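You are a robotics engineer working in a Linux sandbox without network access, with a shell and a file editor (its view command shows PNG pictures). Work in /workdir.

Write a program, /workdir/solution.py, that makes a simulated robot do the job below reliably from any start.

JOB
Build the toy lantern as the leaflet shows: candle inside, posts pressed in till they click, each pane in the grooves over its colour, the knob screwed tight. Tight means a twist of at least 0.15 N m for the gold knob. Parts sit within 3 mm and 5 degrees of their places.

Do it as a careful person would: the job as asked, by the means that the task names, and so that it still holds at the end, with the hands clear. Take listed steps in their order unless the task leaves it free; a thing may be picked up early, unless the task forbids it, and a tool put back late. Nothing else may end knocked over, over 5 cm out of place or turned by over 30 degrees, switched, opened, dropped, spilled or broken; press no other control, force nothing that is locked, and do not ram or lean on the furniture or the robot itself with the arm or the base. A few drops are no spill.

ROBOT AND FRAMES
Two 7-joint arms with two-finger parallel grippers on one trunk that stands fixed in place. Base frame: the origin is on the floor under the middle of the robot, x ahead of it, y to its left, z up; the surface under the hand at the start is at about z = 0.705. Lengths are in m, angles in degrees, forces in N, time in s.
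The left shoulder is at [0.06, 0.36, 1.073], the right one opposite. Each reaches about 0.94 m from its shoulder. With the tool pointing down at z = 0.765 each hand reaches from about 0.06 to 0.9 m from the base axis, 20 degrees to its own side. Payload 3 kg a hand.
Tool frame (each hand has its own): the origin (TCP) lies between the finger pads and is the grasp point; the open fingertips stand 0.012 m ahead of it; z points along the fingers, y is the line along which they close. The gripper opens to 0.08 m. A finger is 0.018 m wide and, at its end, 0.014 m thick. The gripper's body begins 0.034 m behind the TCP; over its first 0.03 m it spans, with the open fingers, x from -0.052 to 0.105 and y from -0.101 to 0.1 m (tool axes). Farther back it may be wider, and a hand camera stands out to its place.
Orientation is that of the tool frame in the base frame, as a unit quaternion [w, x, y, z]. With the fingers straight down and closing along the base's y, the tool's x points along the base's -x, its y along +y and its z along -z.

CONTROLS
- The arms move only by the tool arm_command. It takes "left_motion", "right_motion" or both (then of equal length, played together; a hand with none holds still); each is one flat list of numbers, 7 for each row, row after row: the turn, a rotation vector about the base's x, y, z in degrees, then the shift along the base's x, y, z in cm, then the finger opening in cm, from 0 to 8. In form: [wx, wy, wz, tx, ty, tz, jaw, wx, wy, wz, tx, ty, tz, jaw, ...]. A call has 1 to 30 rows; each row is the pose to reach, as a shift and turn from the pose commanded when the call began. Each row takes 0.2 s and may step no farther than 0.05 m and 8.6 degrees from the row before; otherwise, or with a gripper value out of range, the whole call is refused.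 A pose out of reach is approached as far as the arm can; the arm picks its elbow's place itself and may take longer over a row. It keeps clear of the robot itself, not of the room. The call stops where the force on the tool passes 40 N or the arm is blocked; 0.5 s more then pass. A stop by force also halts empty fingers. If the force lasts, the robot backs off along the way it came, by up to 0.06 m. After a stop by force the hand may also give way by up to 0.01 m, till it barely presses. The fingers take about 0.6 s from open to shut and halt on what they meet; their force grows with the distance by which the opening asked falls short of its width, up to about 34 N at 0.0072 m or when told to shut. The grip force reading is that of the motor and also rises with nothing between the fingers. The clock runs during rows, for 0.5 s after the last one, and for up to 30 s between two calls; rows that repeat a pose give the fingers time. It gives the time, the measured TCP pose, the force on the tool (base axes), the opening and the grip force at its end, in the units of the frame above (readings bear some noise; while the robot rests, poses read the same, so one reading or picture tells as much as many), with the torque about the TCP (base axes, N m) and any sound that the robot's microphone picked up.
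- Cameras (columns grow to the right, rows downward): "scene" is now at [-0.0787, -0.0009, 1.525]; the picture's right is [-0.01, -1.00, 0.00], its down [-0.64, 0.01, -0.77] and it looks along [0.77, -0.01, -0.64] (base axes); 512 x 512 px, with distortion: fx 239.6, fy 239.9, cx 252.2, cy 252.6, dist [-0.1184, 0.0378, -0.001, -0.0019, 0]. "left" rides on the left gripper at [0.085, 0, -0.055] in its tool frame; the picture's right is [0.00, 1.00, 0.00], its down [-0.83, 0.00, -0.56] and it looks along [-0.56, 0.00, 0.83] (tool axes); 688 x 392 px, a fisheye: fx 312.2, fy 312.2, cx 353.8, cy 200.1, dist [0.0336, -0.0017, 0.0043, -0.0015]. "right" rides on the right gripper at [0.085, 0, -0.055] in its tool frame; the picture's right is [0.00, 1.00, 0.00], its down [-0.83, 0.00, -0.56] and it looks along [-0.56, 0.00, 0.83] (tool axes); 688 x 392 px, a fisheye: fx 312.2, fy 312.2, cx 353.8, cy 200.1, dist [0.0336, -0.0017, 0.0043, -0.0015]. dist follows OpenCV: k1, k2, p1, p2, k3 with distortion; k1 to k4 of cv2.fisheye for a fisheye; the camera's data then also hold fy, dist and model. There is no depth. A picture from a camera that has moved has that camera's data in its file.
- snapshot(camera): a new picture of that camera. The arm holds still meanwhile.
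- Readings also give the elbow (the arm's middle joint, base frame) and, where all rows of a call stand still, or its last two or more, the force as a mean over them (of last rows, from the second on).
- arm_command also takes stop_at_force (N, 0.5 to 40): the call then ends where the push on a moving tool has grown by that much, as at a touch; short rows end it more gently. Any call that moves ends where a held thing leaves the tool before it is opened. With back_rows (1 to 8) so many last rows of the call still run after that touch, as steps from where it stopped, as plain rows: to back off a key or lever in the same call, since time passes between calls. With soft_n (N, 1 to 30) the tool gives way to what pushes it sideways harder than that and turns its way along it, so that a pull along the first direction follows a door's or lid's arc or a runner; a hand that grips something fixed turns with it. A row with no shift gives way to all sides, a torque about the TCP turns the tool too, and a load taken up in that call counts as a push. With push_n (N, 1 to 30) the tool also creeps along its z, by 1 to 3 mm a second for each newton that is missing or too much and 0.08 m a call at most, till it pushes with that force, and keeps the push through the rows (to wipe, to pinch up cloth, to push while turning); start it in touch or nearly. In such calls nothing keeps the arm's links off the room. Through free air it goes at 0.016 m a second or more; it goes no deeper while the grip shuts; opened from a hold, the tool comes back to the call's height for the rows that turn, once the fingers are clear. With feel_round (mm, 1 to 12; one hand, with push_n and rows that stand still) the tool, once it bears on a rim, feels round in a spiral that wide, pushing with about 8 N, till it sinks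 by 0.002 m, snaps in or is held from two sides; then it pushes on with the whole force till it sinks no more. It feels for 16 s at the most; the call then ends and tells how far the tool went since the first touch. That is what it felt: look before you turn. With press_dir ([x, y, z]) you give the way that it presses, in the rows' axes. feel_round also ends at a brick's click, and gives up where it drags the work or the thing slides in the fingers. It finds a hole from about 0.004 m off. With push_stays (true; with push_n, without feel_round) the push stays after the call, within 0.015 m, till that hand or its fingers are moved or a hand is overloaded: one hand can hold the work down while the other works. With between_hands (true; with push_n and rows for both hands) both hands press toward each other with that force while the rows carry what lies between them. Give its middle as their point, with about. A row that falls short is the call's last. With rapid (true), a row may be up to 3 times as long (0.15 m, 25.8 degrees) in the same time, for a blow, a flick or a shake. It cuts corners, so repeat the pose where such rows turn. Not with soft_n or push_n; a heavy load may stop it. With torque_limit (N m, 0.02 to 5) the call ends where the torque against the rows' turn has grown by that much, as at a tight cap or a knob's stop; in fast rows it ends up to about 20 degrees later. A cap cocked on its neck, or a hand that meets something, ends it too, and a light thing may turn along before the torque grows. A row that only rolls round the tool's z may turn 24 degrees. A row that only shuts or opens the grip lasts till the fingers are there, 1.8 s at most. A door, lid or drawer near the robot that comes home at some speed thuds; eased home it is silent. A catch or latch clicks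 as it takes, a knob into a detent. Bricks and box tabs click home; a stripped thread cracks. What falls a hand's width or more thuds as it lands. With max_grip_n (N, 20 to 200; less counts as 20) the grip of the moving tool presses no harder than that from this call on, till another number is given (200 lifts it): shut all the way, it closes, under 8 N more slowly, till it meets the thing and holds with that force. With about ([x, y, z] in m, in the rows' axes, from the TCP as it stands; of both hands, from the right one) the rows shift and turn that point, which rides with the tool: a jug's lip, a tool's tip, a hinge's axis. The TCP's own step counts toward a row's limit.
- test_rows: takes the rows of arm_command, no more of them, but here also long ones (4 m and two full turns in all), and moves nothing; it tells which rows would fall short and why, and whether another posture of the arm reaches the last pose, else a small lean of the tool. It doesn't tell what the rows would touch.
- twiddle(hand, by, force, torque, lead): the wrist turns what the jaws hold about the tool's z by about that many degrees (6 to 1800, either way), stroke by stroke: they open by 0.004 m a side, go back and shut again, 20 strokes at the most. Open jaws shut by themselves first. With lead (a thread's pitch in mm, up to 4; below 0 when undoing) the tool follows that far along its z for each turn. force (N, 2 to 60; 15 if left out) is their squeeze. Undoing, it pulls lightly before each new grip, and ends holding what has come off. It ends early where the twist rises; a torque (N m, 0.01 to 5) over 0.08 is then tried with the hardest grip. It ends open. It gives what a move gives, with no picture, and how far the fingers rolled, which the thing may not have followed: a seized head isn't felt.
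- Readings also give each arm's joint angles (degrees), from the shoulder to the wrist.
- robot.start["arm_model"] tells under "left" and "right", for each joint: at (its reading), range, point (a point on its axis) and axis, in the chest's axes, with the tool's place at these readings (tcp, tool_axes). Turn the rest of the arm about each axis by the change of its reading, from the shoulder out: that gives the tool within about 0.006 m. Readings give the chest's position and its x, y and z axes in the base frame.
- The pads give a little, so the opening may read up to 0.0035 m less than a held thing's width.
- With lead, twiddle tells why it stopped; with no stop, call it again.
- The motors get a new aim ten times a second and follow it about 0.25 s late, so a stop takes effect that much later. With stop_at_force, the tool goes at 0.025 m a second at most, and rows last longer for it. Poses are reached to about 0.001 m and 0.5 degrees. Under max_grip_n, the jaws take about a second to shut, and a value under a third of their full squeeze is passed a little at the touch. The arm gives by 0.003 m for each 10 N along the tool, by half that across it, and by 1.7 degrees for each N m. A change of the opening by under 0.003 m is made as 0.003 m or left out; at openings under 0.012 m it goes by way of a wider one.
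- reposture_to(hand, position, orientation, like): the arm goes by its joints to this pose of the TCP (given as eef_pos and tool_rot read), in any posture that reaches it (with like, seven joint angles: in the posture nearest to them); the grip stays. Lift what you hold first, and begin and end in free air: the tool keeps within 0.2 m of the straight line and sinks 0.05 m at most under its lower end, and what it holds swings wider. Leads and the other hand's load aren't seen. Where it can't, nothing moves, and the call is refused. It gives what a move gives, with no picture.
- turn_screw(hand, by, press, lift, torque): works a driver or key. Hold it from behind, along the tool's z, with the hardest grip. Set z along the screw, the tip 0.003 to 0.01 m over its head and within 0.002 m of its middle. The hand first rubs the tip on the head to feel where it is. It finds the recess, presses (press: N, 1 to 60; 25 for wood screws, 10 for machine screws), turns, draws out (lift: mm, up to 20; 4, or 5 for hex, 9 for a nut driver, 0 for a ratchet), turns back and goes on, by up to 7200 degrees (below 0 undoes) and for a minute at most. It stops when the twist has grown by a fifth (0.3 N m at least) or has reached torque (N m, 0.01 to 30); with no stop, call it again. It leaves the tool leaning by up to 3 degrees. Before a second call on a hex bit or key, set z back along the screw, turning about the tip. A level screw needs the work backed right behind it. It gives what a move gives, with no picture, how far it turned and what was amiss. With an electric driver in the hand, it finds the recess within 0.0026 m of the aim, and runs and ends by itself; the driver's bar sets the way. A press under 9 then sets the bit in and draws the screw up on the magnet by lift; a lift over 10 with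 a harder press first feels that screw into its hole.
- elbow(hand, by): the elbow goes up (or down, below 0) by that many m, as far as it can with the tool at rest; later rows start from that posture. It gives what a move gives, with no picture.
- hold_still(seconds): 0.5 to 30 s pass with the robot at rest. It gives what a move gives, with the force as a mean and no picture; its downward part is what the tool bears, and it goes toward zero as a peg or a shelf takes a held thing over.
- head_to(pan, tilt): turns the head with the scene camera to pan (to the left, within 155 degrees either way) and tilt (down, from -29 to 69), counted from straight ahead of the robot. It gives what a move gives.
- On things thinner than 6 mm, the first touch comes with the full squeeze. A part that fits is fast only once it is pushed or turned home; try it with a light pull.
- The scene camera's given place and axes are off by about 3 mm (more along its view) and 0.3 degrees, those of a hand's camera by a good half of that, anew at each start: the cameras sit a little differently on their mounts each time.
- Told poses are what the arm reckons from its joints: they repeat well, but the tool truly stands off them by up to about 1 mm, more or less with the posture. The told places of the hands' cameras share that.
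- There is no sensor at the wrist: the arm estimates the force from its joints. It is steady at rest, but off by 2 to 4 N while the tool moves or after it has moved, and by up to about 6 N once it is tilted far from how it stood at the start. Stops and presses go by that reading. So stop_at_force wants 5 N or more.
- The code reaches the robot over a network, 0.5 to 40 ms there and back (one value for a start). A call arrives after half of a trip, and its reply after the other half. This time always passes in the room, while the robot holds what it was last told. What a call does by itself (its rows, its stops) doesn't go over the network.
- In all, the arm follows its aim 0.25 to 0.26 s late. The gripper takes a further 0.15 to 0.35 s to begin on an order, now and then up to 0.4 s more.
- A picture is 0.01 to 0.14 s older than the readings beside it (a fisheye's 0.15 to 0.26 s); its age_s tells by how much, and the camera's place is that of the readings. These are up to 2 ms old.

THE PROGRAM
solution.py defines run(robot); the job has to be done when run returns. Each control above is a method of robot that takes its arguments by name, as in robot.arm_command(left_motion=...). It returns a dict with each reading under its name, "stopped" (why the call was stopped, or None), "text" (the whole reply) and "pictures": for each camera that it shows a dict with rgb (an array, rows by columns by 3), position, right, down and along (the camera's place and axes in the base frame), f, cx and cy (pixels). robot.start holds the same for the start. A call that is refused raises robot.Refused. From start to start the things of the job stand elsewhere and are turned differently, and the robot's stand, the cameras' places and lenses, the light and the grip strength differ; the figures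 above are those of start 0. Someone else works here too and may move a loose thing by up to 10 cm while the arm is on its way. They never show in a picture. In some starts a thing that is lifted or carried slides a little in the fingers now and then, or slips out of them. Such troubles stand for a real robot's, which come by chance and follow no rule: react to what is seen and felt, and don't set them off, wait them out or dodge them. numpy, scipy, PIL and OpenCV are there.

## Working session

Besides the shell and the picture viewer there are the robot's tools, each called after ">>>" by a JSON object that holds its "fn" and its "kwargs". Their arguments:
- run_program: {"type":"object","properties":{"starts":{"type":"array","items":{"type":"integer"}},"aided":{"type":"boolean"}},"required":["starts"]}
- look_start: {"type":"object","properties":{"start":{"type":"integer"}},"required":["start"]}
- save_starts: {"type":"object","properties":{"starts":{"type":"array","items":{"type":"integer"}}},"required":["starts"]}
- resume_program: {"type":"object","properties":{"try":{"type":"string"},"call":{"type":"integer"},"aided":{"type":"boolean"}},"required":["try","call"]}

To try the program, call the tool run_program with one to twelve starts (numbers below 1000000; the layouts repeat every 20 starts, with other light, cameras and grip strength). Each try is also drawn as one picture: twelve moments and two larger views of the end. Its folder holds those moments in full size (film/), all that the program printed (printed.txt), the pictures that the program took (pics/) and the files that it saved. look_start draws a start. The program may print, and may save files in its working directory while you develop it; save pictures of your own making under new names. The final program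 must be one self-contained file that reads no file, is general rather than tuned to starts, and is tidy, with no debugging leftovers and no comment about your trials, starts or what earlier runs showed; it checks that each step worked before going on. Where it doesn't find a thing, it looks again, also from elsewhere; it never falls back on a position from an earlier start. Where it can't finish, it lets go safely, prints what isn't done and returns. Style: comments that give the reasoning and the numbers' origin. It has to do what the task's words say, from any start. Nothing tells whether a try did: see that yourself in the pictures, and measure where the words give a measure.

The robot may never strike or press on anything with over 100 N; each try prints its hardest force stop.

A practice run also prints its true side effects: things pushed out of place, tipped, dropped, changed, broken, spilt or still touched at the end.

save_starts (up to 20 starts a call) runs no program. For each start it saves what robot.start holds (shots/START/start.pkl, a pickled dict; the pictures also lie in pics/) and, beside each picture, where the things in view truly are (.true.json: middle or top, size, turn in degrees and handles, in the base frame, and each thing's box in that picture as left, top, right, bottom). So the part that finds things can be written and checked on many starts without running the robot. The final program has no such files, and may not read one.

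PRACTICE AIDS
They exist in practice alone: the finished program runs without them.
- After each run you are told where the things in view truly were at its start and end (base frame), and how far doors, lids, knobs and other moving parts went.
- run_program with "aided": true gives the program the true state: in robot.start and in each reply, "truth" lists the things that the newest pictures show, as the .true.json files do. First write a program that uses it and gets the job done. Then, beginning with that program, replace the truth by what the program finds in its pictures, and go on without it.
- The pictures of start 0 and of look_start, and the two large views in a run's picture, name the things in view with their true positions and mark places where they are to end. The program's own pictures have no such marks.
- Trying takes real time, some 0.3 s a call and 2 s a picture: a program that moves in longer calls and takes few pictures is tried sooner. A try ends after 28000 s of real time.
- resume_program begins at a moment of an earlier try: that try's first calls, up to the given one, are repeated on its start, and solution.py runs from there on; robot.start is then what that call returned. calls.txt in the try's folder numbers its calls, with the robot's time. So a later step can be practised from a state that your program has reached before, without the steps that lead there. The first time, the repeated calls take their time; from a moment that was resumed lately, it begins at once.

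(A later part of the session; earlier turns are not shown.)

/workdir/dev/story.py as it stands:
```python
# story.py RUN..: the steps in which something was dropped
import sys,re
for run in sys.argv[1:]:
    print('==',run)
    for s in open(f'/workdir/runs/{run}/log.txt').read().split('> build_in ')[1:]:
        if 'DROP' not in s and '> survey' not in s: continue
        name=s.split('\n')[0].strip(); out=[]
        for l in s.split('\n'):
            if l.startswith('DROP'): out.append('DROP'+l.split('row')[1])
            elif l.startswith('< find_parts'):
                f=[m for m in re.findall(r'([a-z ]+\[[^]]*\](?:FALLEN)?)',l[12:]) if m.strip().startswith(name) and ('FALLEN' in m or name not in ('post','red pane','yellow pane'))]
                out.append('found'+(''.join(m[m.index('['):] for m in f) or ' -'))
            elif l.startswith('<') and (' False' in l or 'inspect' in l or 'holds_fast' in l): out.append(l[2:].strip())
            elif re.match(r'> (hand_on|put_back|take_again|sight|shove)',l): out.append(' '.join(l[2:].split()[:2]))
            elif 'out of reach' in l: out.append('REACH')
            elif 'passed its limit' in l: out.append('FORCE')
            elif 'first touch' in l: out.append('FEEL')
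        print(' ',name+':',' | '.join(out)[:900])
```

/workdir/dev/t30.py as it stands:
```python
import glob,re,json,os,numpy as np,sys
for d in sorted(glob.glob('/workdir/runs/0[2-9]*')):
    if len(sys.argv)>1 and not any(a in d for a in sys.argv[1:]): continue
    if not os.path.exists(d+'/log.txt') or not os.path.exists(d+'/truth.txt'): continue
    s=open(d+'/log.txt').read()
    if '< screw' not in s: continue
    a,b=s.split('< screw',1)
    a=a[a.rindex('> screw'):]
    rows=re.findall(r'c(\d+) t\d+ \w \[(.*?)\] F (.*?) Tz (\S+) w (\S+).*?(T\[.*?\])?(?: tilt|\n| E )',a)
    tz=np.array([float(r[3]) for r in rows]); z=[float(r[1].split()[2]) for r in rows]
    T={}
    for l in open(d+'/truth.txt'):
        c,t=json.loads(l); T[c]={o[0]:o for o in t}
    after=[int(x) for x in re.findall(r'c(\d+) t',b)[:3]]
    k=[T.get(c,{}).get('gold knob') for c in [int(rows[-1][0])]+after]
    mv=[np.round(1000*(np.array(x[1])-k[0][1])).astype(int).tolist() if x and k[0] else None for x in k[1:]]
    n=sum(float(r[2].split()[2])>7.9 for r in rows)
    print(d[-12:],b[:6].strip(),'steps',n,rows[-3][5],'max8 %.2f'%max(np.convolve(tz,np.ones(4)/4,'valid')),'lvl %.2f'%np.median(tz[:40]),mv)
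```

>>> {"fn": "run_program", "kwargs": {"starts": [420,425,428,431,432,433,434,435,436,437,438,447], "aided": true}}

```text
start 420: the program ran to its end; ended at 711 s after 487 calls; force stops 0; side effects: none; picture: runs/036_start420/film.png
truly, at the start (base frame, m): lantern base middle [0.659, 0.052, 0.72], turned 100.0 degrees; toy candle middle [0.543, 0.009, 0.729], turned -113.0 degrees; red picture pane middle [0.682, -0.16, 0.759], turned -90.0 degrees; yellow picture pane middle [0.622, -0.16, 0.759], turned -90.0 degrees; yellow picture pane middle [0.502, -0.16, 0.759], turned -90.0 degrees; red picture pane middle [0.562, -0.16, 0.759], turned -90.0 degrees; square lantern roof middle [0.534, -0.302, 0.758], turned -90.0 degrees; green lantern bead middle [0.579, 0.422, 0.718], turned 60.0 degrees; round lantern roof middle [0.655, -0.268, 0.724], turned 95.0 degrees; lantern post middle [0.65, 0.389, 0.774], turned -94.0 degrees; lantern post middle [0.646, 0.329, 0.774], turned -94.0 degrees; lantern post middle [0.642, 0.27, 0.774], turned -94.0 degrees; lantern post middle [0.638, 0.21, 0.774], turned -94.0 degrees; gold knob middle [0.508, 0.363, 0.721], turned 74.0 degrees; tray of lantern panes middle [0.59, -0.24, 0.716], turned -90.0 degrees; tray of lantern posts middle [0.584, 0.304, 0.715], turned -94.0 degrees
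truly, at the end (base frame, m): lantern base middle [0.662, 0.052, 0.72], turned 100.0 degrees; yellow picture pane middle [0.669, 0.011, 0.778], turned -170.0 degrees; red picture pane middle [0.621, 0.045, 0.778], turned -79.0 degrees; square lantern roof middle [0.662, 0.051, 0.878], turned -80.0 degrees; green lantern bead middle [0.662, 0.051, 0.879], turned 113.0 degrees; round lantern roof middle [0.662, 0.051, 0.901], turned 75.0 degrees; lantern post middle [0.614, 0.086, 0.777], turned 9.0 degrees; lantern post middle [0.628, 0.003, 0.777], turned 10.0 degrees; lantern post middle [0.711, 0.018, 0.777], turned 10.0 degrees; gold knob middle [0.662, 0.051, 0.926], turned 116.0 degrees; tray of lantern posts middle [0.584, 0.304, 0.715], turned -94.0 degrees; tray of lantern panes middle [0.589, -0.24, 0.716], turned -90.0 degrees; glockenspiel mallet middle [0.712, -0.52, 0.713], turned -90.0 degrees
truly, parts that move: left birch drawer slides from 0 (shut) to 304 (open) mm: 0 at the start, 0 to 0 on the way, 0 at the end; middle birch drawer slides from 0 (shut) to 304 (open) mm: 0 at the start, 0 to 0 on the way, 0 at the end; top grey drawer slides from 0 (shut) to 296 (open) mm: 0 at the start, 0 to 0 on the way, 0 at the end
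The lantern is built and its knob is tight.

start 425: the program ran to its end; ended at 731 s after 516 calls; force stops 0; side effects: none; picture: runs/036_start425/film.png
truly, at the start (base frame, m): lantern base middle [0.568, -0.129, 0.72], turned -128.0 degrees; toy candle middle [0.39, 0.248, 0.729], turned -144.0 degrees; red picture pane middle [0.632, -0.31, 0.759], turned -90.0 degrees; yellow picture pane middle [0.572, -0.31, 0.759], turned -90.0 degrees; yellow picture pane middle [0.452, -0.31, 0.759], turned -90.0 degrees; red picture pane middle [0.512, -0.31, 0.759], turned -90.0 degrees; square lantern roof middle [0.484, -0.452, 0.758], turned -90.0 degrees; green lantern bead middle [0.434, -0.062, 0.713], turned 51.0 degrees; round lantern roof middle [0.605, -0.415, 0.724], turned 98.0 degrees; lantern post middle [0.615, 0.261, 0.774], turned -91.0 degrees; lantern post middle [0.613, 0.201, 0.774], turned -91.0 degrees; lantern post middle [0.612, 0.141, 0.774], turned -91.0 degrees; lantern post middle [0.61, 0.081, 0.774], turned -91.0 degrees; gold knob middle [0.386, 0.133, 0.716], turned -147.0 degrees; lantern leaflet middle [0.852, 0.08, 0.838], turned -87.0 degrees; tray of lantern posts middle [0.552, 0.172, 0.715], turned -91.0 degrees
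truly, at the end (base frame, m): lantern base middle [0.573, -0.126, 0.72], turned -133.0 degrees; red picture pane middle [0.542, -0.097, 0.778], turned -133.0 degrees; yellow picture pane middle [0.544, -0.156, 0.778], turned 136.0 degrees; square lantern roof middle [0.574, -0.126, 0.878], turned -43.0 degrees; round lantern roof middle [0.574, -0.126, 0.901], turned 83.0 degrees; lantern post middle [0.574, -0.185, 0.777], turned -44.0 degrees; lantern post middle [0.571, -0.066, 0.777], turned -44.0 degrees; lantern post middle [0.513, -0.127, 0.777], turned -134.0 degrees; gold knob middle [0.574, -0.126, 0.926], turned -127.0 degrees; tray of lantern panes middle [0.54, -0.39, 0.716], turned -90.0 degrees; tray of lantern posts middle [0.552, 0.172, 0.715], turned -91.0 degrees; blue cylinder block middle [0.758, -0.393, 0.724], turned -73.0 degrees; green hexagon block middle [0.758, -0.499, 0.724], turned -39.0 degrees; yellow triangle block middle [0.785, -0.443, 0.724], turned -56.0 degrees; blue stacking ring middle [0.735, -0.27, 0.714], turned -90.0 degrees; middle birch drawer middle [0.531, -0.478, 0.591], slid to 0.0 (shut 0.0, open 0.304)
truly, parts that move: left birch drawer slides from 0 (shut) to 304 (open) mm: 0 at the start, 0 to 0 on the way, 0 at the end; top grey drawer slides from 0 (shut) to 296 (open) mm: 0 at the start, 0 to 0 on the way, 0 at the end; middle birch drawer slides from 0 (shut) to 304 (open) mm: 0 at the start, 0 to 0 on the way, 0 at the end
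The lantern is built and its knob is tight.

start 428: the program ran to its end; ended at 707 s after 477 calls; force stops 0; side effects: none; picture: runs/036_start428/film.png
truly, at the start (base frame, m): lantern base middle [0.603, -0.046, 0.72], turned 29.0 degrees; toy candle middle [0.513, 0.317, 0.734], turned 29.0 degrees; red picture pane middle [0.632, -0.26, 0.759], turned -90.0 degrees; yellow picture pane middle [0.572, -0.26, 0.759], turned -90.0 degrees; yellow picture pane middle [0.452, -0.26, 0.759], turned -90.0 degrees; red picture pane middle [0.512, -0.26, 0.759], turned -90.0 degrees; square lantern roof middle [0.484, -0.402, 0.758], turned -90.0 degrees; green lantern bead middle [0.451, -0.047, 0.713], turned -166.0 degrees; round lantern roof middle [0.62, -0.395, 0.724], turned -90.0 degrees; lantern post middle [0.605, 0.33, 0.774], turned -90.0 degrees; lantern post middle [0.605, 0.27, 0.774], turned -90.0 degrees; lantern post middle [0.605, 0.21, 0.774], turned -90.0 degrees; lantern post middle [0.605, 0.15, 0.774], turned -90.0 degrees; gold knob middle [0.55, 0.42, 0.716], turned 53.0 degrees; tray of lantern panes middle [0.54, -0.34, 0.716], turned -90.0 degrees; blue stacking ring middle [0.735, -0.22, 0.714], turned -90.0 degrees
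truly, at the end (base frame, m): lantern base middle [0.605, -0.046, 0.72], turned 33.0 degrees; red picture pane middle [0.582, -0.011, 0.778], turned -147.0 degrees; yellow picture pane middle [0.57, -0.068, 0.778], turned 123.0 degrees; red picture pane middle [0.628, -0.081, 0.778], turned -147.0 degrees; square lantern roof middle [0.605, -0.045, 0.878], turned -57.0 degrees; round lantern roof middle [0.605, -0.044, 0.901], turned -82.0 degrees; lantern post middle [0.592, -0.104, 0.777], turned -57.0 degrees; lantern post middle [0.663, -0.058, 0.777], turned -57.0 degrees; lantern post middle [0.617, 0.012, 0.777], turned -57.0 degrees; lantern post middle [0.547, -0.033, 0.777], turned -147.0 degrees; gold knob middle [0.605, -0.045, 0.926], turned 166.0 degrees; tray of lantern panes middle [0.541, -0.34, 0.716], turned -90.0 degrees; tray of lantern posts middle [0.545, 0.24, 0.715], turned -90.0 degrees; green hexagon block middle [0.758, -0.449, 0.724], turned -39.0 degrees; blue cylinder block middle [0.758, -0.343, 0.724], turned -73.0 degrees; middle birch drawer middle [0.531, -0.428, 0.591], slid to 0.0 (shut 0.0, open 0.304)
truly, parts that move: left birch drawer slides from 0 (shut) to 304 (open) mm: 0 at the start, 0 to 0 on the way, 0 at the end; top grey drawer slides from 0 (shut) to 296 (open) mm: 0 at the start, 0 to 0 on the way, 0 at the end; middle birch drawer slides from 0 (shut) to 304 (open) mm: 0 at the start, 0 to 0 on the way, 0 at the end
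The lantern is built and its knob is tight.

start 431: the program ran to its end; ended at 714 s after 491 calls; force stops 0; side effects: none; picture: runs/036_start431/film.png
truly, at the start (base frame, m): lantern base middle [0.611, -0.083, 0.72], turned -41.0 degrees; toy candle middle [0.464, -0.131, 0.729], turned -28.0 degrees; red picture pane middle [0.632, -0.31, 0.759], turned -90.0 degrees; yellow picture pane middle [0.572, -0.31, 0.759], turned -90.0 degrees; yellow picture pane middle [0.452, -0.31, 0.759], turned -90.0 degrees; red picture pane middle [0.512, -0.31, 0.759], turned -90.0 degrees; square lantern roof middle [0.484, -0.452, 0.758], turned -90.0 degrees; green lantern bead middle [0.551, 0.299, 0.718], turned 146.0 degrees; round lantern roof middle [0.62, -0.445, 0.724], turned -90.0 degrees; lantern post middle [0.605, 0.28, 0.774], turned -90.0 degrees; lantern post middle [0.605, 0.22, 0.774], turned -90.0 degrees; lantern post middle [0.605, 0.16, 0.774], turned -90.0 degrees; lantern post middle [0.605, 0.1, 0.774], turned -90.0 degrees; gold knob middle [0.381, 0.264, 0.716], turned -23.0 degrees; lantern leaflet middle [0.843, 0.114, 0.838], turned -95.0 degrees; tray of lantern posts middle [0.545, 0.19, 0.715], turned -90.0 degrees
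truly, at the end (base frame, m): lantern base middle [0.613, -0.086, 0.72], turned -46.0 degrees; yellow picture pane middle [0.585, -0.056, 0.778], turned -136.0 degrees; red picture pane middle [0.583, -0.115, 0.778], turned 134.0 degrees; square lantern roof middle [0.613, -0.086, 0.878], turned -45.0 degrees; round lantern roof middle [0.614, -0.086, 0.901], turned -83.0 degrees; lantern post middle [0.554, -0.085, 0.777], turned -47.0 degrees; lantern post middle [0.612, -0.146, 0.777], turned -46.0 degrees; lantern post middle [0.673, -0.087, 0.777], turned -47.0 degrees; lantern post middle [0.614, -0.027, 0.777], turned -137.0 degrees; gold knob middle [0.613, -0.086, 0.926], turned 8.0 degrees; tray of lantern panes middle [0.54, -0.39, 0.716], turned -90.0 degrees; tray of lantern posts middle [0.544, 0.19, 0.715], turned -90.0 degrees; blue cylinder block middle [0.758, -0.393, 0.724], turned -73.0 degrees; green hexagon block middle [0.758, -0.499, 0.724], turned -39.0 degrees; yellow triangle block middle [0.785, -0.443, 0.724], turned -56.0 degrees; blue stacking ring middle [0.735, -0.27, 0.714], turned -90.0 degrees
truly, parts that move: left birch drawer slides from 0 (shut) to 304 (open) mm: 0 at the start, 0 to 0 on the way, 0 at the end; top grey drawer slides from 0 (shut) to 296 (open) mm: 0 at the start, 0 to 0 on the way, 0 at the end; middle birch drawer slides from 0 (shut) to 304 (open) mm: 0 at the start, 0 to 0 on the way, 0 at the end
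The lantern is built and its knob is tight.

start 432: the program ran to its end; ended at 679 s after 499 calls; force stops 0; side effects: none; picture: runs/036_start432/film.png
truly, at the start (base frame, m): lantern base middle [0.688, -0.02, 0.72], turned 163.0 degrees; toy candle middle [0.622, 0.165, 0.734], turned 21.0 degrees; red picture pane middle [0.732, -0.26, 0.759], turned -90.0 degrees; yellow picture pane middle [0.672, -0.26, 0.759], turned -90.0 degrees; yellow picture pane middle [0.552, -0.26, 0.759], turned -90.0 degrees; red picture pane middle [0.612, -0.26, 0.759], turned -90.0 degrees; square lantern roof middle [0.584, -0.402, 0.758], turned -90.0 degrees; green lantern bead middle [0.567, -0.049, 0.713], turned -143.0 degrees; round lantern roof middle [0.715, -0.406, 0.724], turned -153.0 degrees; lantern post middle [0.709, 0.319, 0.774], turned -94.0 degrees; lantern post middle [0.704, 0.259, 0.774], turned -94.0 degrees; lantern post middle [0.7, 0.2, 0.774], turned -94.0 degrees; lantern post middle [0.695, 0.14, 0.774], turned -94.0 degrees; gold knob middle [0.529, 0.231, 0.721], turned -100.0 degrees; tray of lantern panes middle [0.64, -0.34, 0.716], turned -90.0 degrees; blue stacking ring middle [0.835, -0.22, 0.714], turned -90.0 degrees
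truly, at the end (base frame, m): lantern base middle [0.688, -0.02, 0.72], turned 157.0 degrees; yellow picture pane middle [0.65, -0.004, 0.778], turned -112.0 degrees; red picture pane middle [0.673, -0.058, 0.778], turned 157.0 degrees; square lantern roof middle [0.689, -0.019, 0.878], turned -113.0 degrees; green lantern bead middle [0.689, -0.019, 0.879], turned -121.0 degrees; round lantern roof middle [0.689, -0.019, 0.901], turned -161.0 degrees; lantern post middle [0.633, -0.042, 0.777], turned -23.0 degrees; lantern post middle [0.711, -0.075, 0.777], turned -23.0 degrees; lantern post middle [0.666, 0.035, 0.777], turned -113.0 degrees; gold knob middle [0.689, -0.019, 0.926], turned -92.0 degrees; tray of lantern panes middle [0.64, -0.34, 0.716], turned -90.0 degrees; tray of lantern posts middle [0.642, 0.234, 0.715], turned -94.0 degrees
truly, parts that move: left birch drawer slides from 0 (shut) to 304 (open) mm: 0 at the start, 0 to 0 on the way, 0 at the end; middle birch drawer slides from 0 (shut) to 304 (open) mm: 0 at the start, 0 to 0 on the way, 0 at the end; top grey drawer slides from 0 (shut) to 296 (open) mm: 0 at the start, 0 to 0 on the way, 0 at the end
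The lantern is built and its knob is tight.

start 433: the program ran to its end; ended at 684 s after 476 calls; force stops 0; side effects: none; picture: runs/036_start433/film.png
truly, at the start (base frame, m): lantern base middle [0.706, -0.01, 0.72], turned 65.0 degrees; toy candle middle [0.474, 0.184, 0.729], turned -95.0 degrees; red picture pane middle [0.732, -0.21, 0.759], turned -90.0 degrees; yellow picture pane middle [0.672, -0.21, 0.759], turned -90.0 degrees; yellow picture pane middle [0.552, -0.21, 0.759], turned -90.0 degrees; red picture pane middle [0.612, -0.21, 0.759], turned -90.0 degrees; square lantern roof middle [0.584, -0.352, 0.758], turned -90.0 degrees; green lantern bead middle [0.638, 0.219, 0.718], turned -48.0 degrees; round lantern roof middle [0.72, -0.345, 0.724], turned -90.0 degrees; lantern post middle [0.705, 0.38, 0.774], turned -90.0 degrees; lantern post middle [0.705, 0.32, 0.774], turned -90.0 degrees; lantern post middle [0.705, 0.26, 0.774], turned -90.0 degrees; lantern post middle [0.705, 0.2, 0.774], turned -90.0 degrees; gold knob middle [0.502, 0.004, 0.716], turned 107.0 degrees; tray of lantern posts middle [0.645, 0.29, 0.715], turned -90.0 degrees; tray of lantern panes middle [0.64, -0.29, 0.716], turned -90.0 degrees
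truly, at the end (base frame, m): lantern base middle [0.712, -0.009, 0.72], turned 68.0 degrees; red picture pane middle [0.673, 0.008, 0.778], turned -112.0 degrees; yellow picture pane middle [0.697, -0.048, 0.778], turned 158.0 degrees; square lantern roof middle [0.712, -0.008, 0.878], turned -21.0 degrees; green lantern bead middle [0.712, -0.009, 0.879], turned -40.0 degrees; round lantern roof middle [0.712, -0.009, 0.901], turned -88.0 degrees; lantern post middle [0.735, -0.063, 0.777], turned -22.0 degrees; lantern post middle [0.689, 0.046, 0.777], turned -22.0 degrees; lantern post middle [0.657, -0.032, 0.777], turned -112.0 degrees; gold knob middle [0.712, -0.008, 0.926], turned 165.0 degrees; tray of lantern panes middle [0.64, -0.29, 0.716], turned -90.0 degrees; tray of lantern posts middle [0.645, 0.29, 0.715], turned -90.0 degrees
truly, parts that move: left birch drawer slides from 0 (shut) to 304 (open) mm: 0 at the start, 0 to 0 on the way, 0 at the end; top grey drawer slides from 0 (shut) to 296 (open) mm: 0 at the start, 0 to 0 on the way, 0 at the end; middle birch drawer slides from 0 (shut) to 304 (open) mm: 0 at the start, 0 to 0 on the way, 0 at the end
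The lantern is built and its knob is tight.

start 434: the program ran to its end; ended at 765 s after 532 calls; force stops 0; side effects: none; picture: runs/036_start434/film.png
truly, at the start (base frame, m): lantern base middle [0.619, -0.115, 0.72], turned 138.0 degrees; toy candle middle [0.476, -0.083, 0.729], turned 37.0 degrees; red picture pane middle [0.632, -0.31, 0.759], turned -90.0 degrees; yellow picture pane middle [0.572, -0.31, 0.759], turned -90.0 degrees; yellow picture pane middle [0.452, -0.31, 0.759], turned -90.0 degrees; red picture pane middle [0.512, -0.31, 0.759], turned -90.0 degrees; square lantern roof middle [0.484, -0.452, 0.758], turned -90.0 degrees; green lantern bead middle [0.433, 0.206, 0.718], turned 100.0 degrees; round lantern roof middle [0.62, -0.445, 0.724], turned -90.0 degrees; lantern post middle [0.613, 0.243, 0.774], turned -96.0 degrees; lantern post middle [0.607, 0.183, 0.774], turned -96.0 degrees; lantern post middle [0.601, 0.124, 0.774], turned -96.0 degrees; lantern post middle [0.594, 0.064, 0.774], turned -96.0 degrees; gold knob middle [0.539, 0.254, 0.721], turned -40.0 degrees; tray of lantern panes middle [0.54, -0.39, 0.716], turned -90.0 degrees; lantern leaflet middle [0.859, 0.068, 0.838], turned -88.0 degrees
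truly, at the end (base frame, m): lantern base middle [0.619, -0.117, 0.72], turned 136.0 degrees; yellow picture pane middle [0.589, -0.088, 0.778], turned -134.0 degrees; red picture pane middle [0.59, -0.147, 0.778], turned 136.0 degrees; square lantern roof middle [0.62, -0.117, 0.878], turned -43.0 degrees; round lantern roof middle [0.62, -0.117, 0.901], turned -96.0 degrees; lantern post middle [0.56, -0.118, 0.777], turned -43.0 degrees; lantern post middle [0.618, -0.057, 0.777], turned -134.0 degrees; lantern post middle [0.62, -0.176, 0.777], turned -134.0 degrees; gold knob middle [0.62, -0.117, 0.926], turned 38.0 degrees; tray of lantern panes middle [0.539, -0.39, 0.716], turned -90.0 degrees; tray of lantern posts middle [0.544, 0.16, 0.715], turned -96.0 degrees; blue cylinder block middle [0.758, -0.393, 0.724], turned -73.0 degrees; green hexagon block middle [0.758, -0.499, 0.724], turned -39.0 degrees; yellow triangle block middle [0.785, -0.443, 0.724], turned -56.0 degrees; middle birch drawer middle [0.531, -0.478, 0.591], slid to 0.0 (shut 0.0, open 0.304); blue stacking ring middle [0.735, -0.27, 0.714], turned -90.0 degrees
truly, parts that move: left birch drawer slides from 0 (shut) to 304 (open) mm: 0 at the start, 0 to 0 on the way, 0 at the end; top grey drawer slides from 0 (shut) to 296 (open) mm: 0 at the start, 0 to 0 on the way, 0 at the end; middle birch drawer slides from 0 (shut) to 304 (open) mm: 0 at the start, 0 to 0 on the way, 0 at the end
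The lantern is built and its knob is tight.

start 435: the program ran to its end; ended at 709 s after 502 calls; force stops 0; side effects: none; picture: runs/036_start435/film.png
truly, at the start (base frame, m): lantern base middle [0.505, -0.109, 0.72], turned -35.0 degrees; toy candle middle [0.349, -0.131, 0.729], turned -10.0 degrees; red picture pane middle [0.582, -0.31, 0.759], turned -90.0 degrees; yellow picture pane middle [0.522, -0.31, 0.759], turned -90.0 degrees; yellow picture pane middle [0.402, -0.31, 0.759], turned -90.0 degrees; red picture pane middle [0.462, -0.31, 0.759], turned -90.0 degrees; square lantern roof middle [0.434, -0.452, 0.758], turned -90.0 degrees; green lantern bead middle [0.373, 0.369, 0.713], turned 128.0 degrees; round lantern roof middle [0.57, -0.445, 0.724], turned -90.0 degrees; lantern post middle [0.542, 0.257, 0.774], turned -86.0 degrees; lantern post middle [0.546, 0.197, 0.774], turned -86.0 degrees; lantern post middle [0.551, 0.137, 0.774], turned -86.0 degrees; lantern post middle [0.555, 0.077, 0.774], turned -86.0 degrees; gold knob middle [0.408, 0.185, 0.721], turned -20.0 degrees; blue cylinder block middle [0.708, -0.393, 0.724], turned -73.0 degrees; tray of lantern posts middle [0.489, 0.163, 0.715], turned -86.0 degrees
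truly, at the end (base frame, m): lantern base middle [0.505, -0.109, 0.72], turned -37.0 degrees; red picture pane middle [0.479, -0.142, 0.778], turned 144.0 degrees; yellow picture pane middle [0.471, -0.083, 0.778], turned -127.0 degrees; square lantern roof middle [0.505, -0.109, 0.878], turned -37.0 degrees; round lantern roof middle [0.505, -0.109, 0.901], turned -89.0 degrees; lantern post middle [0.446, -0.117, 0.777], turned -37.0 degrees; lantern post middle [0.513, -0.167, 0.777], turned -37.0 degrees; lantern post middle [0.496, -0.05, 0.777], turned -127.0 degrees; gold knob middle [0.505, -0.109, 0.926], turned 38.0 degrees; tray of lantern panes middle [0.49, -0.39, 0.716], turned -90.0 degrees; blue cylinder block middle [0.708, -0.393, 0.724], turned -73.0 degrees; green hexagon block middle [0.708, -0.499, 0.724], turned -39.0 degrees; yellow triangle block middle [0.735, -0.443, 0.724], turned -56.0 degrees; tray of lantern posts middle [0.489, 0.163, 0.715], turned -86.0 degrees; blue stacking ring middle [0.685, -0.27, 0.714], turned -90.0 degrees; red cube block middle [0.73, -0.34, 0.721], turned -90.0 degrees
truly, parts that move: shape sorter lid turns from 0 (shut) to 115 (open) degrees: -0 at the start, -0 to -0 on the way, -0 at the end; left birch drawer slides from 0 (shut) to 304 (open) mm: 0 at the start, 0 to 0 on the way, 0 at the end; top grey drawer slides from 0 (shut) to 296 (open) mm: 0 at the start, 0 to 0 on the way, 0 at the end; middle birch drawer slides from 0 (shut) to 304 (open) mm: 0 at the start, 0 to 0 on the way, 0 at the end
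The lantern is built and its knob is tight.

start 436: the program ran to its end; ended at 734 s after 524 calls; force stops 0; side effects: none; picture: runs/036_start436/film.png
truly, at the start (base frame, m): lantern base middle [0.489, 0.038, 0.72], turned 100.0 degrees; toy candle middle [0.427, 0.42, 0.734], turned -61.0 degrees; red picture pane middle [0.532, -0.16, 0.759], turned -90.0 degrees; yellow picture pane middle [0.472, -0.16, 0.759], turned -90.0 degrees; yellow picture pane middle [0.352, -0.16, 0.759], turned -90.0 degrees; red picture pane middle [0.412, -0.16, 0.759], turned -90.0 degrees; square lantern roof middle [0.384, -0.302, 0.758], turned -90.0 degrees; green lantern bead middle [0.328, 0.441, 0.718], turned 60.0 degrees; round lantern roof middle [0.503, -0.317, 0.724], turned 88.0 degrees; lantern post middle [0.505, 0.43, 0.774], turned -90.0 degrees; lantern post middle [0.505, 0.37, 0.774], turned -90.0 degrees; lantern post middle [0.505, 0.31, 0.774], turned -90.0 degrees; lantern post middle [0.505, 0.25, 0.774], turned -90.0 degrees; gold knob middle [0.339, 0.072, 0.716], turned -163.0 degrees; blue stacking ring middle [0.635, -0.12, 0.714], turned -90.0 degrees; red cube block middle [0.68, -0.19, 0.721], turned -90.0 degrees
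truly, at the end (base frame, m): lantern base middle [0.491, 0.036, 0.72], turned 82.0 degrees; red picture pane middle [0.45, 0.042, 0.778], turned -98.0 degrees; yellow picture pane middle [0.485, -0.005, 0.778], turned 172.0 degrees; square lantern roof middle [0.49, 0.035, 0.878], turned -98.0 degrees; green lantern bead middle [0.49, 0.036, 0.879], turned 19.0 degrees; round lantern roof middle [0.489, 0.036, 0.901], turned 74.0 degrees; lantern post middle [0.455, 0.084, 0.777], turned -8.0 degrees; lantern post middle [0.443, 0.0, 0.777], turned -8.0 degrees; lantern post middle [0.527, -0.011, 0.777], turned -8.0 degrees; gold knob middle [0.49, 0.035, 0.926], turned -137.0 degrees; tray of lantern posts middle [0.445, 0.34, 0.715], turned -90.0 degrees; glockenspiel mallet middle [0.562, -0.52, 0.713], turned -90.0 degrees; green hexagon block middle [0.658, -0.349, 0.724], turned -39.0 degrees; tray of lantern panes middle [0.44, -0.24, 0.716], turned -90.0 degrees; toy glockenspiel middle [0.65, -0.52, 0.718], turned -90.0 degrees; yellow triangle block middle [0.685, -0.293, 0.724], turned -56.0 degrees
truly, parts that move: shape sorter lid turns from 0 (shut) to 115 (open) degrees: -0 at the start, -0 to -0 on the way, -0 at the end; left birch drawer slides from 0 (shut) to 304 (open) mm: 0 at the start, 0 to 0 on the way, 0 at the end; top grey drawer slides from 0 (shut) to 296 (open) mm: 0 at the start, 0 to 0 on the way, 0 at the end; middle birch drawer slides from 0 (shut) to 304 (open) mm: 0 at the start, 0 to 0 on the way, 0 at the end
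The lantern is built and its knob is tight.

start 437: the program ran to its end; ended at 997 s after 638 calls; force stops 1, the hardest at 40 N; side effects: none; picture: runs/036_start437/film.png
truly, at the start (base frame, m): lantern base middle [0.606, -0.069, 0.72], turned 123.0 degrees; toy candle middle [0.528, 0.167, 0.734], turned 19.0 degrees; red picture pane middle [0.633, -0.254, 0.759], turned -93.0 degrees; yellow picture pane middle [0.573, -0.251, 0.759], turned -93.0 degrees; yellow picture pane middle [0.453, -0.245, 0.759], turned -93.0 degrees; red picture pane middle [0.513, -0.248, 0.759], turned -93.0 degrees; square lantern roof middle [0.479, -0.389, 0.758], turned -93.0 degrees; green lantern bead middle [0.43, 0.115, 0.718], turned 108.0 degrees; round lantern roof middle [0.623, -0.36, 0.724], turned -109.0 degrees; lantern post middle [0.609, 0.321, 0.774], turned -93.0 degrees; lantern post middle [0.605, 0.261, 0.774], turned -93.0 degrees; lantern post middle [0.602, 0.202, 0.774], turned -93.0 degrees; lantern post middle [0.598, 0.142, 0.774], turned -93.0 degrees; gold knob middle [0.43, 0.309, 0.721], turned -167.0 degrees; tray of lantern posts middle [0.543, 0.235, 0.715], turned -93.0 degrees; tray of lantern panes middle [0.538, -0.329, 0.716], turned -93.0 degrees
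truly, at the end (base frame, m): lantern base middle [0.608, -0.073, 0.72], turned 125.0 degrees; yellow picture pane middle [0.584, -0.039, 0.778], turned -145.0 degrees; yellow picture pane middle [0.633, -0.107, 0.778], turned -145.0 degrees; red picture pane middle [0.574, -0.098, 0.778], turned 126.0 degrees; square lantern roof middle [0.609, -0.073, 0.878], turned -54.0 degrees; round lantern roof middle [0.608, -0.073, 0.901], turned -122.0 degrees; lantern post middle [0.55, -0.063, 0.777], turned -54.0 degrees; lantern post middle [0.598, -0.132, 0.777], turned -54.0 degrees; lantern post middle [0.667, -0.083, 0.777], turned -54.0 degrees; lantern post middle [0.618, -0.014, 0.777], turned -144.0 degrees; gold knob middle [0.609, -0.073, 0.926], turned -144.0 degrees; tray of lantern panes middle [0.538, -0.329, 0.716], turned -93.0 degrees; tray of lantern posts middle [0.551, 0.25, 0.715], turned -97.0 degrees; green hexagon block middle [0.758, -0.449, 0.724], turned -39.0 degrees; blue cylinder block middle [0.758, -0.343, 0.724], turned -73.0 degrees; glockenspiel mallet middle [0.662, -0.62, 0.713], turned -90.0 degrees
truly, parts that move: left birch drawer slides from 0 (shut) to 304 (open) mm: 0 at the start, 0 to 0 on the way, 0 at the end; top grey drawer slides from 0 (shut) to 296 (open) mm: 0 at the start, 0 to 0 on the way, 0 at the end; middle birch drawer slides from 0 (shut) to 304 (open) mm: 0 at the start, 0 to 0 on the way, 0 at the end
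The lantern is built and its knob is tight.

start 438: the program ran to its end; ended at 792 s after 549 calls; force stops 0; side effects: none; picture: runs/036_start438/film.png
truly, at the start (base frame, m): lantern base middle [0.618, -0.101, 0.72], turned 105.0 degrees; toy candle middle [0.507, 0.155, 0.734], turned -32.0 degrees; red picture pane middle [0.682, -0.31, 0.759], turned -90.0 degrees; yellow picture pane middle [0.622, -0.31, 0.759], turned -90.0 degrees; yellow picture pane middle [0.502, -0.31, 0.759], turned -90.0 degrees; red picture pane middle [0.562, -0.31, 0.759], turned -90.0 degrees; square lantern roof middle [0.534, -0.452, 0.758], turned -90.0 degrees; green lantern bead middle [0.507, -0.163, 0.713], turned 27.0 degrees; round lantern roof middle [0.655, -0.418, 0.724], turned 93.0 degrees; lantern post middle [0.655, 0.28, 0.774], turned -90.0 degrees; lantern post middle [0.655, 0.22, 0.774], turned -90.0 degrees; lantern post middle [0.655, 0.16, 0.774], turned -90.0 degrees; lantern post middle [0.655, 0.1, 0.774], turned -90.0 degrees; gold knob middle [0.436, 0.204, 0.716], turned 91.0 degrees; tray of lantern panes middle [0.59, -0.39, 0.716], turned -90.0 degrees; tray of lantern posts middle [0.595, 0.19, 0.715], turned -90.0 degrees
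truly, at the end (base frame, m): lantern base middle [0.626, -0.094, 0.72], turned 96.0 degrees; yellow picture pane middle [0.63, -0.136, 0.778], turned -174.0 degrees; red picture pane middle [0.584, -0.1, 0.778], turned -84.0 degrees; square lantern roof middle [0.625, -0.094, 0.878], turned -84.0 degrees; round lantern roof middle [0.624, -0.094, 0.901], turned 86.0 degrees; lantern post middle [0.579, -0.057, 0.777], turned 7.0 degrees; lantern post middle [0.589, -0.141, 0.777], turned 7.0 degrees; lantern post middle [0.672, -0.132, 0.777], turned -174.0 degrees; gold knob middle [0.625, -0.094, 0.926], turned 130.0 degrees; tray of lantern panes middle [0.59, -0.39, 0.716], turned -90.0 degrees; tray of lantern posts middle [0.595, 0.19, 0.715], turned -90.0 degrees; middle birch drawer middle [0.581, -0.478, 0.591], slid to 0.0 (shut 0.0, open 0.304)
truly, parts that move: left birch drawer slides from 0 (shut) to 304 (open) mm: 0 at the start, 0 to 0 on the way, 0 at the end; top grey drawer slides from 0 (shut) to 296 (open) mm: 0 at the start, 0 to 0 on the way, 0 at the end; middle birch drawer slides from 0 (shut) to 304 (open) mm: 0 at the start, 0 to 0 on the way, 0 at the end
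The lantern is built and its knob is tight.

start 447: the program ran to its end; ended at 794 s after 555 calls; force stops 0; side effects: none; picture: runs/036_start447/film.png
truly, at the start (base frame, m): lantern base middle [0.524, -0.076, 0.72], turned -127.0 degrees; toy candle middle [0.438, 0.221, 0.734], turned 108.0 degrees; red picture pane middle [0.582, -0.31, 0.759], turned -90.0 degrees; yellow picture pane middle [0.522, -0.31, 0.759], turned -90.0 degrees; yellow picture pane middle [0.402, -0.31, 0.759], turned -90.0 degrees; red picture pane middle [0.462, -0.31, 0.759], turned -90.0 degrees; square lantern roof middle [0.434, -0.452, 0.758], turned -90.0 degrees; green lantern bead middle [0.389, 0.152, 0.718], turned 95.0 degrees; round lantern roof middle [0.355, -0.2, 0.719], turned -165.0 degrees; lantern post middle [0.555, 0.28, 0.774], turned -90.0 degrees; lantern post middle [0.555, 0.22, 0.774], turned -90.0 degrees; lantern post middle [0.555, 0.16, 0.774], turned -90.0 degrees; lantern post middle [0.555, 0.1, 0.774], turned -90.0 degrees; gold knob middle [0.371, -0.012, 0.716], turned -50.0 degrees; tray of lantern panes middle [0.49, -0.39, 0.716], turned -90.0 degrees; lantern leaflet middle [0.787, 0.079, 0.838], turned -79.0 degrees
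truly, at the end (base frame, m): lantern base middle [0.526, -0.072, 0.72], turned -133.0 degrees; red picture pane middle [0.557, -0.101, 0.778], turned -133.0 degrees; yellow picture pane middle [0.497, -0.103, 0.778], turned 137.0 degrees; red picture pane middle [0.495, -0.044, 0.778], turned -133.0 degrees; square lantern roof middle [0.527, -0.072, 0.878], turned -43.0 degrees; round lantern roof middle [0.527, -0.073, 0.901], turned 175.0 degrees; lantern post middle [0.528, -0.132, 0.777], turned -43.0 degrees; lantern post middle [0.586, -0.071, 0.777], turned -43.0 degrees; lantern post middle [0.524, -0.013, 0.777], turned -43.0 degrees; lantern post middle [0.467, -0.074, 0.777], turned -133.0 degrees; gold knob middle [0.527, -0.072, 0.926], turned 17.0 degrees; tray of lantern panes middle [0.49, -0.39, 0.716], turned -90.0 degrees; blue cylinder block middle [0.708, -0.393, 0.724], turned -73.0 degrees; tray of lantern posts middle [0.495, 0.19, 0.715], turned -90.0 degrees; green hexagon block middle [0.708, -0.499, 0.724], turned -39.0 degrees; yellow triangle block middle [0.735, -0.443, 0.724], turned -56.0 degrees
truly, parts that move: shape sorter lid turns from 0 (shut) to 115 (open) degrees: -0 at the start, -0 to -0 on the way, -0 at the end; left birch drawer slides from 0 (shut) to 304 (open) mm: 0 at the start, 0 to 0 on the way, 0 at the end; top grey drawer slides from 0 (shut) to 296 (open) mm: 0 at the start, 0 to 0 on the way, 0 at the end; middle birch drawer slides from 0 (shut) to 304 (open) mm: 0 at the start, 0 to 0 on the way, 0 at the end
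The lantern is built and its knob is tight.
```

```bash
cd /workdir && python3 dev/t30.py 036_ | cut -c1-90; python3 dev/t31.py 036_ | cut -c1-40; python3 dev/story.py $(cd runs; ls -d 036_*) | cut -c1-300; grep -c "NOREACH\|REPOSTURE" runs/036_*/log.txt | grep -v ":0"
```

```text
036_start420 True steps 17 T[0, -1, 4] max8 0.40 lvl 0.07 [[1, -1, -2], [1, -1, -2], [1, -
036_start425 True steps 16 T[4, 0, 4] max8 0.35 lvl 0.05 [[-1, 1, -1], [-1, 1, -1], [-1, 1
036_start428 True steps 11 T[1, 0, 4] max8 0.29 lvl -0.01 [[-1, 0, -1], [-1, 0, -1], [-1, 
036_start431 True steps 17 T[2, -1, 3] max8 0.33 lvl -0.04 [[0, 0, -1], [0, 0, -1], [0, 0,
036_start432 True steps 31 T[-3, 0, 3] max8 0.34 lvl 0.04 [[0, 0, -1], [0, 0, -1], [0, 0, 
036_start433 True steps 14 T[3, 0, 3] max8 0.17 lvl -0.15 [[-1, 0, -1], [-1, 0, -1], [-1, 
036_start434 True steps 17 T[2, 0, 3] max8 0.51 lvl 0.09 [[0, 0, -1], [0, 0, -1], [0, 0, -
036_start435 True steps 18 T[0, 0, 4] max8 0.29 lvl -0.01 [[0, -1, -1], [0, -1, -1], [0, -
036_start436 True steps 50 T[-1, 0, 3] max8 0.35 lvl 0.08 [[1, 0, -1], [1, 0, -1], [1, 0, 
036_start437 True steps 14 T[5, 0, 3] max8 0.27 lvl -0.06 [[0, 1, -1], [0, 1, -1], [0, 1, 
036_start438 True steps 17 T[3, 0, 4] max8 0.60 lvl 0.17 [[0, 0, -1], [0, 0, -1], [0, 0, -
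036_start447 True steps 15 T[2, 0, 4] max8 0.22 lvl -0.08 [[0, 1, -1], [0, 1, -1], [0, 1, 
036_start420 final rel 2171 -26/-43/-13/
036_start425 final rel 2173 -26/-43/-12/
036_start428 final rel 2171 -25/-40/12/0
036_start431 final rel 2171 -26/-37/4/0.
036_start432 final rel 2174 -24/-44/-10/
036_start433 final rel 2172 -25/-39/-2/0
036_start434 final rel 2174 -25/-40/-6/0
036_start435 final rel 2170 -26/-37/3/0.
036_start436 final rel 2171 -26/-39/-19/
036_start437 final rel 2171 -24/-37/-6/0
036_start438 final rel 2177 -25/-45/-9/0
036_start447 final rel 2168 -25/-38/-2/0
== 036_start420
== 036_start425
  round roof: sight right | found - | sight right | inspect 0.1
== 036_start428
== 036_start431
== 036_start432
== 036_start433
== 036_start434
  bead: sight left | found - | sight left | inspect 0.1
== 036_start435
== 036_start436
== 036_start437
  candle: sight left | sight False | found - | sight left | inspect 0.1
  bead: sight left | FORCE | found - | sight left | found - | sight left | inspect 0.3
== 036_start438
  square roof: sight right | found - | sight right | inspect 0.0
  bead: sight right | sight False | found - | sight right | inspect -0.1
== 036_start447
  candle: sight left | sight False | found - | sight left | FEEL | inspect 0.6
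```

```bash
cd /workdir && grep -n "passed its limit\|limit" runs/036_start437/log.txt | cut -c1-250; n=$(grep -n "limit" runs/036_start437/log.txt | head -1 | cut -d: -f1); sed -n "$((n-32)),$((n+14))p" runs/036_start437/log.txt | cut -c1-210 | sed 's/ J [-0-9 ]*$//'
```

```text
580:    c399 t616 l [434.2 127.9 738.8 -0.1 0.3 -30.1] F -0.7 0.5 0.0 Tz -0.08 w 5.9 row 6 (left hand): the force on the tool passed its limit at 40 N (the readings are from after the stop)   E 131 J 6 30 18 142 -42 13 33
    c380 t560 r [605.7 -77.4 904.3 -0.1 0.1 36.4] F -0.5 0.3 -1.2 Tz 0.12 w 8.1 row 4 (right hand): TOUCH  T[1, 0, 20] tilt 0 E 133
    c381 t578 r [606.6 -75.7 897.3 0.0 -0.4 38.8] F -2.4 0.1 4.9 Tz -0.13 w 8.1  ['the right tool went since the first touch: [0.0011, 0.0013, -0.0008]'] T[1, -1, 19] tilt 0 E 133
< enter True 
> press_home right 
< press_home True 
> let_go right
    c382 t580 r [606.6 -75.7 897.3 0.0 -0.4 38.7] F -0.5 -0.1 -0.9 Tz -0.06 w 13.0    E 133
    c383 t581 r [606.6 -75.7 897.3 0.0 -0.4 38.7] F -0.6 -0.1 -0.8 Tz -0.06 w 26.0    E 133
    c384 t584 r [606.7 -76.9 942.5 0.0 -0.4 37.7] F 0.4 -0.2 -2.4 Tz -0.05 w 26.0    E 134
> see_home right square roof  
> inspect right square roof 
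   fit see_lantern [80] [606.3 -77.2 728.6 -0.1 0.1 -50.6] d [-0.2 0.9 -0.4 -0.1 -0.0 3.0] 0.87
   fit inspect [80] [606.5 -77.0 828.6 -0.0 0.1 -50.5] d [-0.0 0.1 -0.1 0.0 0.0 0.0] 0.92
< inspect -0.1 
< see_home True 
> build_in bead 
> fetch bead 
> drag_clear bead 
> sight left bead
    c387 t587 r [459.2 -420.3 1020.5 0.1 15.4 0.1] F 1.5 1.7 -1.4 Tz 0.05 w 26.0    E 140
    c389 t591 l [430.6 113.4 971.0 0.3 -0.2 -65.2] F 1.2 1.6 -0.5 Tz -0.11 w 0.0    E 140
   refine bead [81] [430.1 114.3 710.0 0.0 0.0 0.0] d [-0.2 0.4 -0.0 0.0 0.0 0.0] 0.97
   fit sight [81] [430.1 114.3 710.0 0.0 0.0 0.0] d [-0.0 0.0 0.0 0.0 0.0 0.0] 0.97
    c392 t592 l [430.8 114.7 970.7 -0.0 -0.1 -29.9] F -0.4 0.6 -0.8 Tz -0.1 w 0.0    E 139
    c393 t596 l [430.9 114.8 891.6 -0.0 -0.1 -30.1] F -1.6 0.1 1.0 Tz 0.12 w 0.0    E 139
    c394 t600 l [430.5 114.0 812.5 0.1 -0.1 -29.7] F -0.1 2.2 -0.7 Tz -0.09 w 0.0    E 135
    c395 t603 l [429.9 114.6 753.1 -0.5 -0.1 -30.3] F -0.7 0.1 3.0 Tz -0.03 w 0.0    E 132
   refine bead [81, 82] [430.3 114.5 709.9 0.0 0.0 0.0] d [0.1 0.3 -0.1 0.0 0.0 0.0] 0.92
   fit sight [82] [430.3 114.5 709.8 0.0 0.0 0.0] d [0.1 -0.0 -0.1 0.0 0.0 0.0] 0.91
< sight True 
    c397 t613 l [430.7 114.3 738.7 0.1 0.4 -30.1] F 0.4 -0.9 -0.3 Tz -0.07 w 0.0 row 11 (left hand): TOUCH   E 131
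    c398 t614 l [430.9 114.2 738.6 0.2 0.2 -30.1] F 0.6 0.6 6.9 Tz -0.07 w 0.0    E 131
    c399 t616 l [434.2 127.9 738.8 -0.1 0.3 -30.1] F -0.7 0.5 0.0 Tz -0.08 w 5.9 row 6 (left hand): the force on the tool passed its limit at 40 N (the readings are from after the stop)   E 131
    c400 t617 l [434.7 127.4 752.8 -0.1 0.3 -30.3] F -1.2 0.5 -0.9 Tz -0.1 w 0.0    E 132
> survey 
    c402 t621 l [460.2 419.7 1020.3 0.0 14.9 -0.2] F -0.1 -0.2 0.3 Tz -0.03 w 0.0    E 140
    c404 t624 r [460.2 -119.2 1019.9 0.0 14.9 -0.1] F 1.0 2.4 -0.4 Tz 0.14 w 79.7    E 139
    c407 t626 r [659.3 -119.6 1019.8 -0.1 15.1 -0.1] F -0.6 0.8 -0.2 Tz 0.05 w 79.7    E 131
    c410 t628 r [660.3 -419.2 1020.9 -0.1 15.1 -0.1] F -0.1 0.5 -0.9 Tz 0.14 w 79.7    E 134
    c413 t631 r [459.9 -419.2 1019.1 -0.1 15.1 -0.1] F 0.0 1.3 -0.9 Tz 0.08 w 79.7    E 140
    c416 t634 l [460.1 120.1 1020.3 -0.1 14.9 0.1] F -0.6 0.0 0.5 Tz 0.0 w 79.7    E 139
    c419 t637 l [660.1 120.4 1019.2 -0.0 15.1 0.1] F 0.5 0.5 -1.7 Tz -0.04 w 79.7    E 130
    c422 t640 l [660.3 419.9 1020.5 -0.0 15.1 0.1] F -1.7 0.3 -0.2 Tz 0.05 w 79.7    E 133
    c425 t642 l [461.0 419.7 1020.0 -0.0 15.1 0.1] F 0.7 1.6 0.2 Tz 0.03 w 79.7    E 140
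> find_lantern 
< find_lantern True [606.3 -76.7 728.8 0.0 0.0 -50.5]
> find_parts 
```

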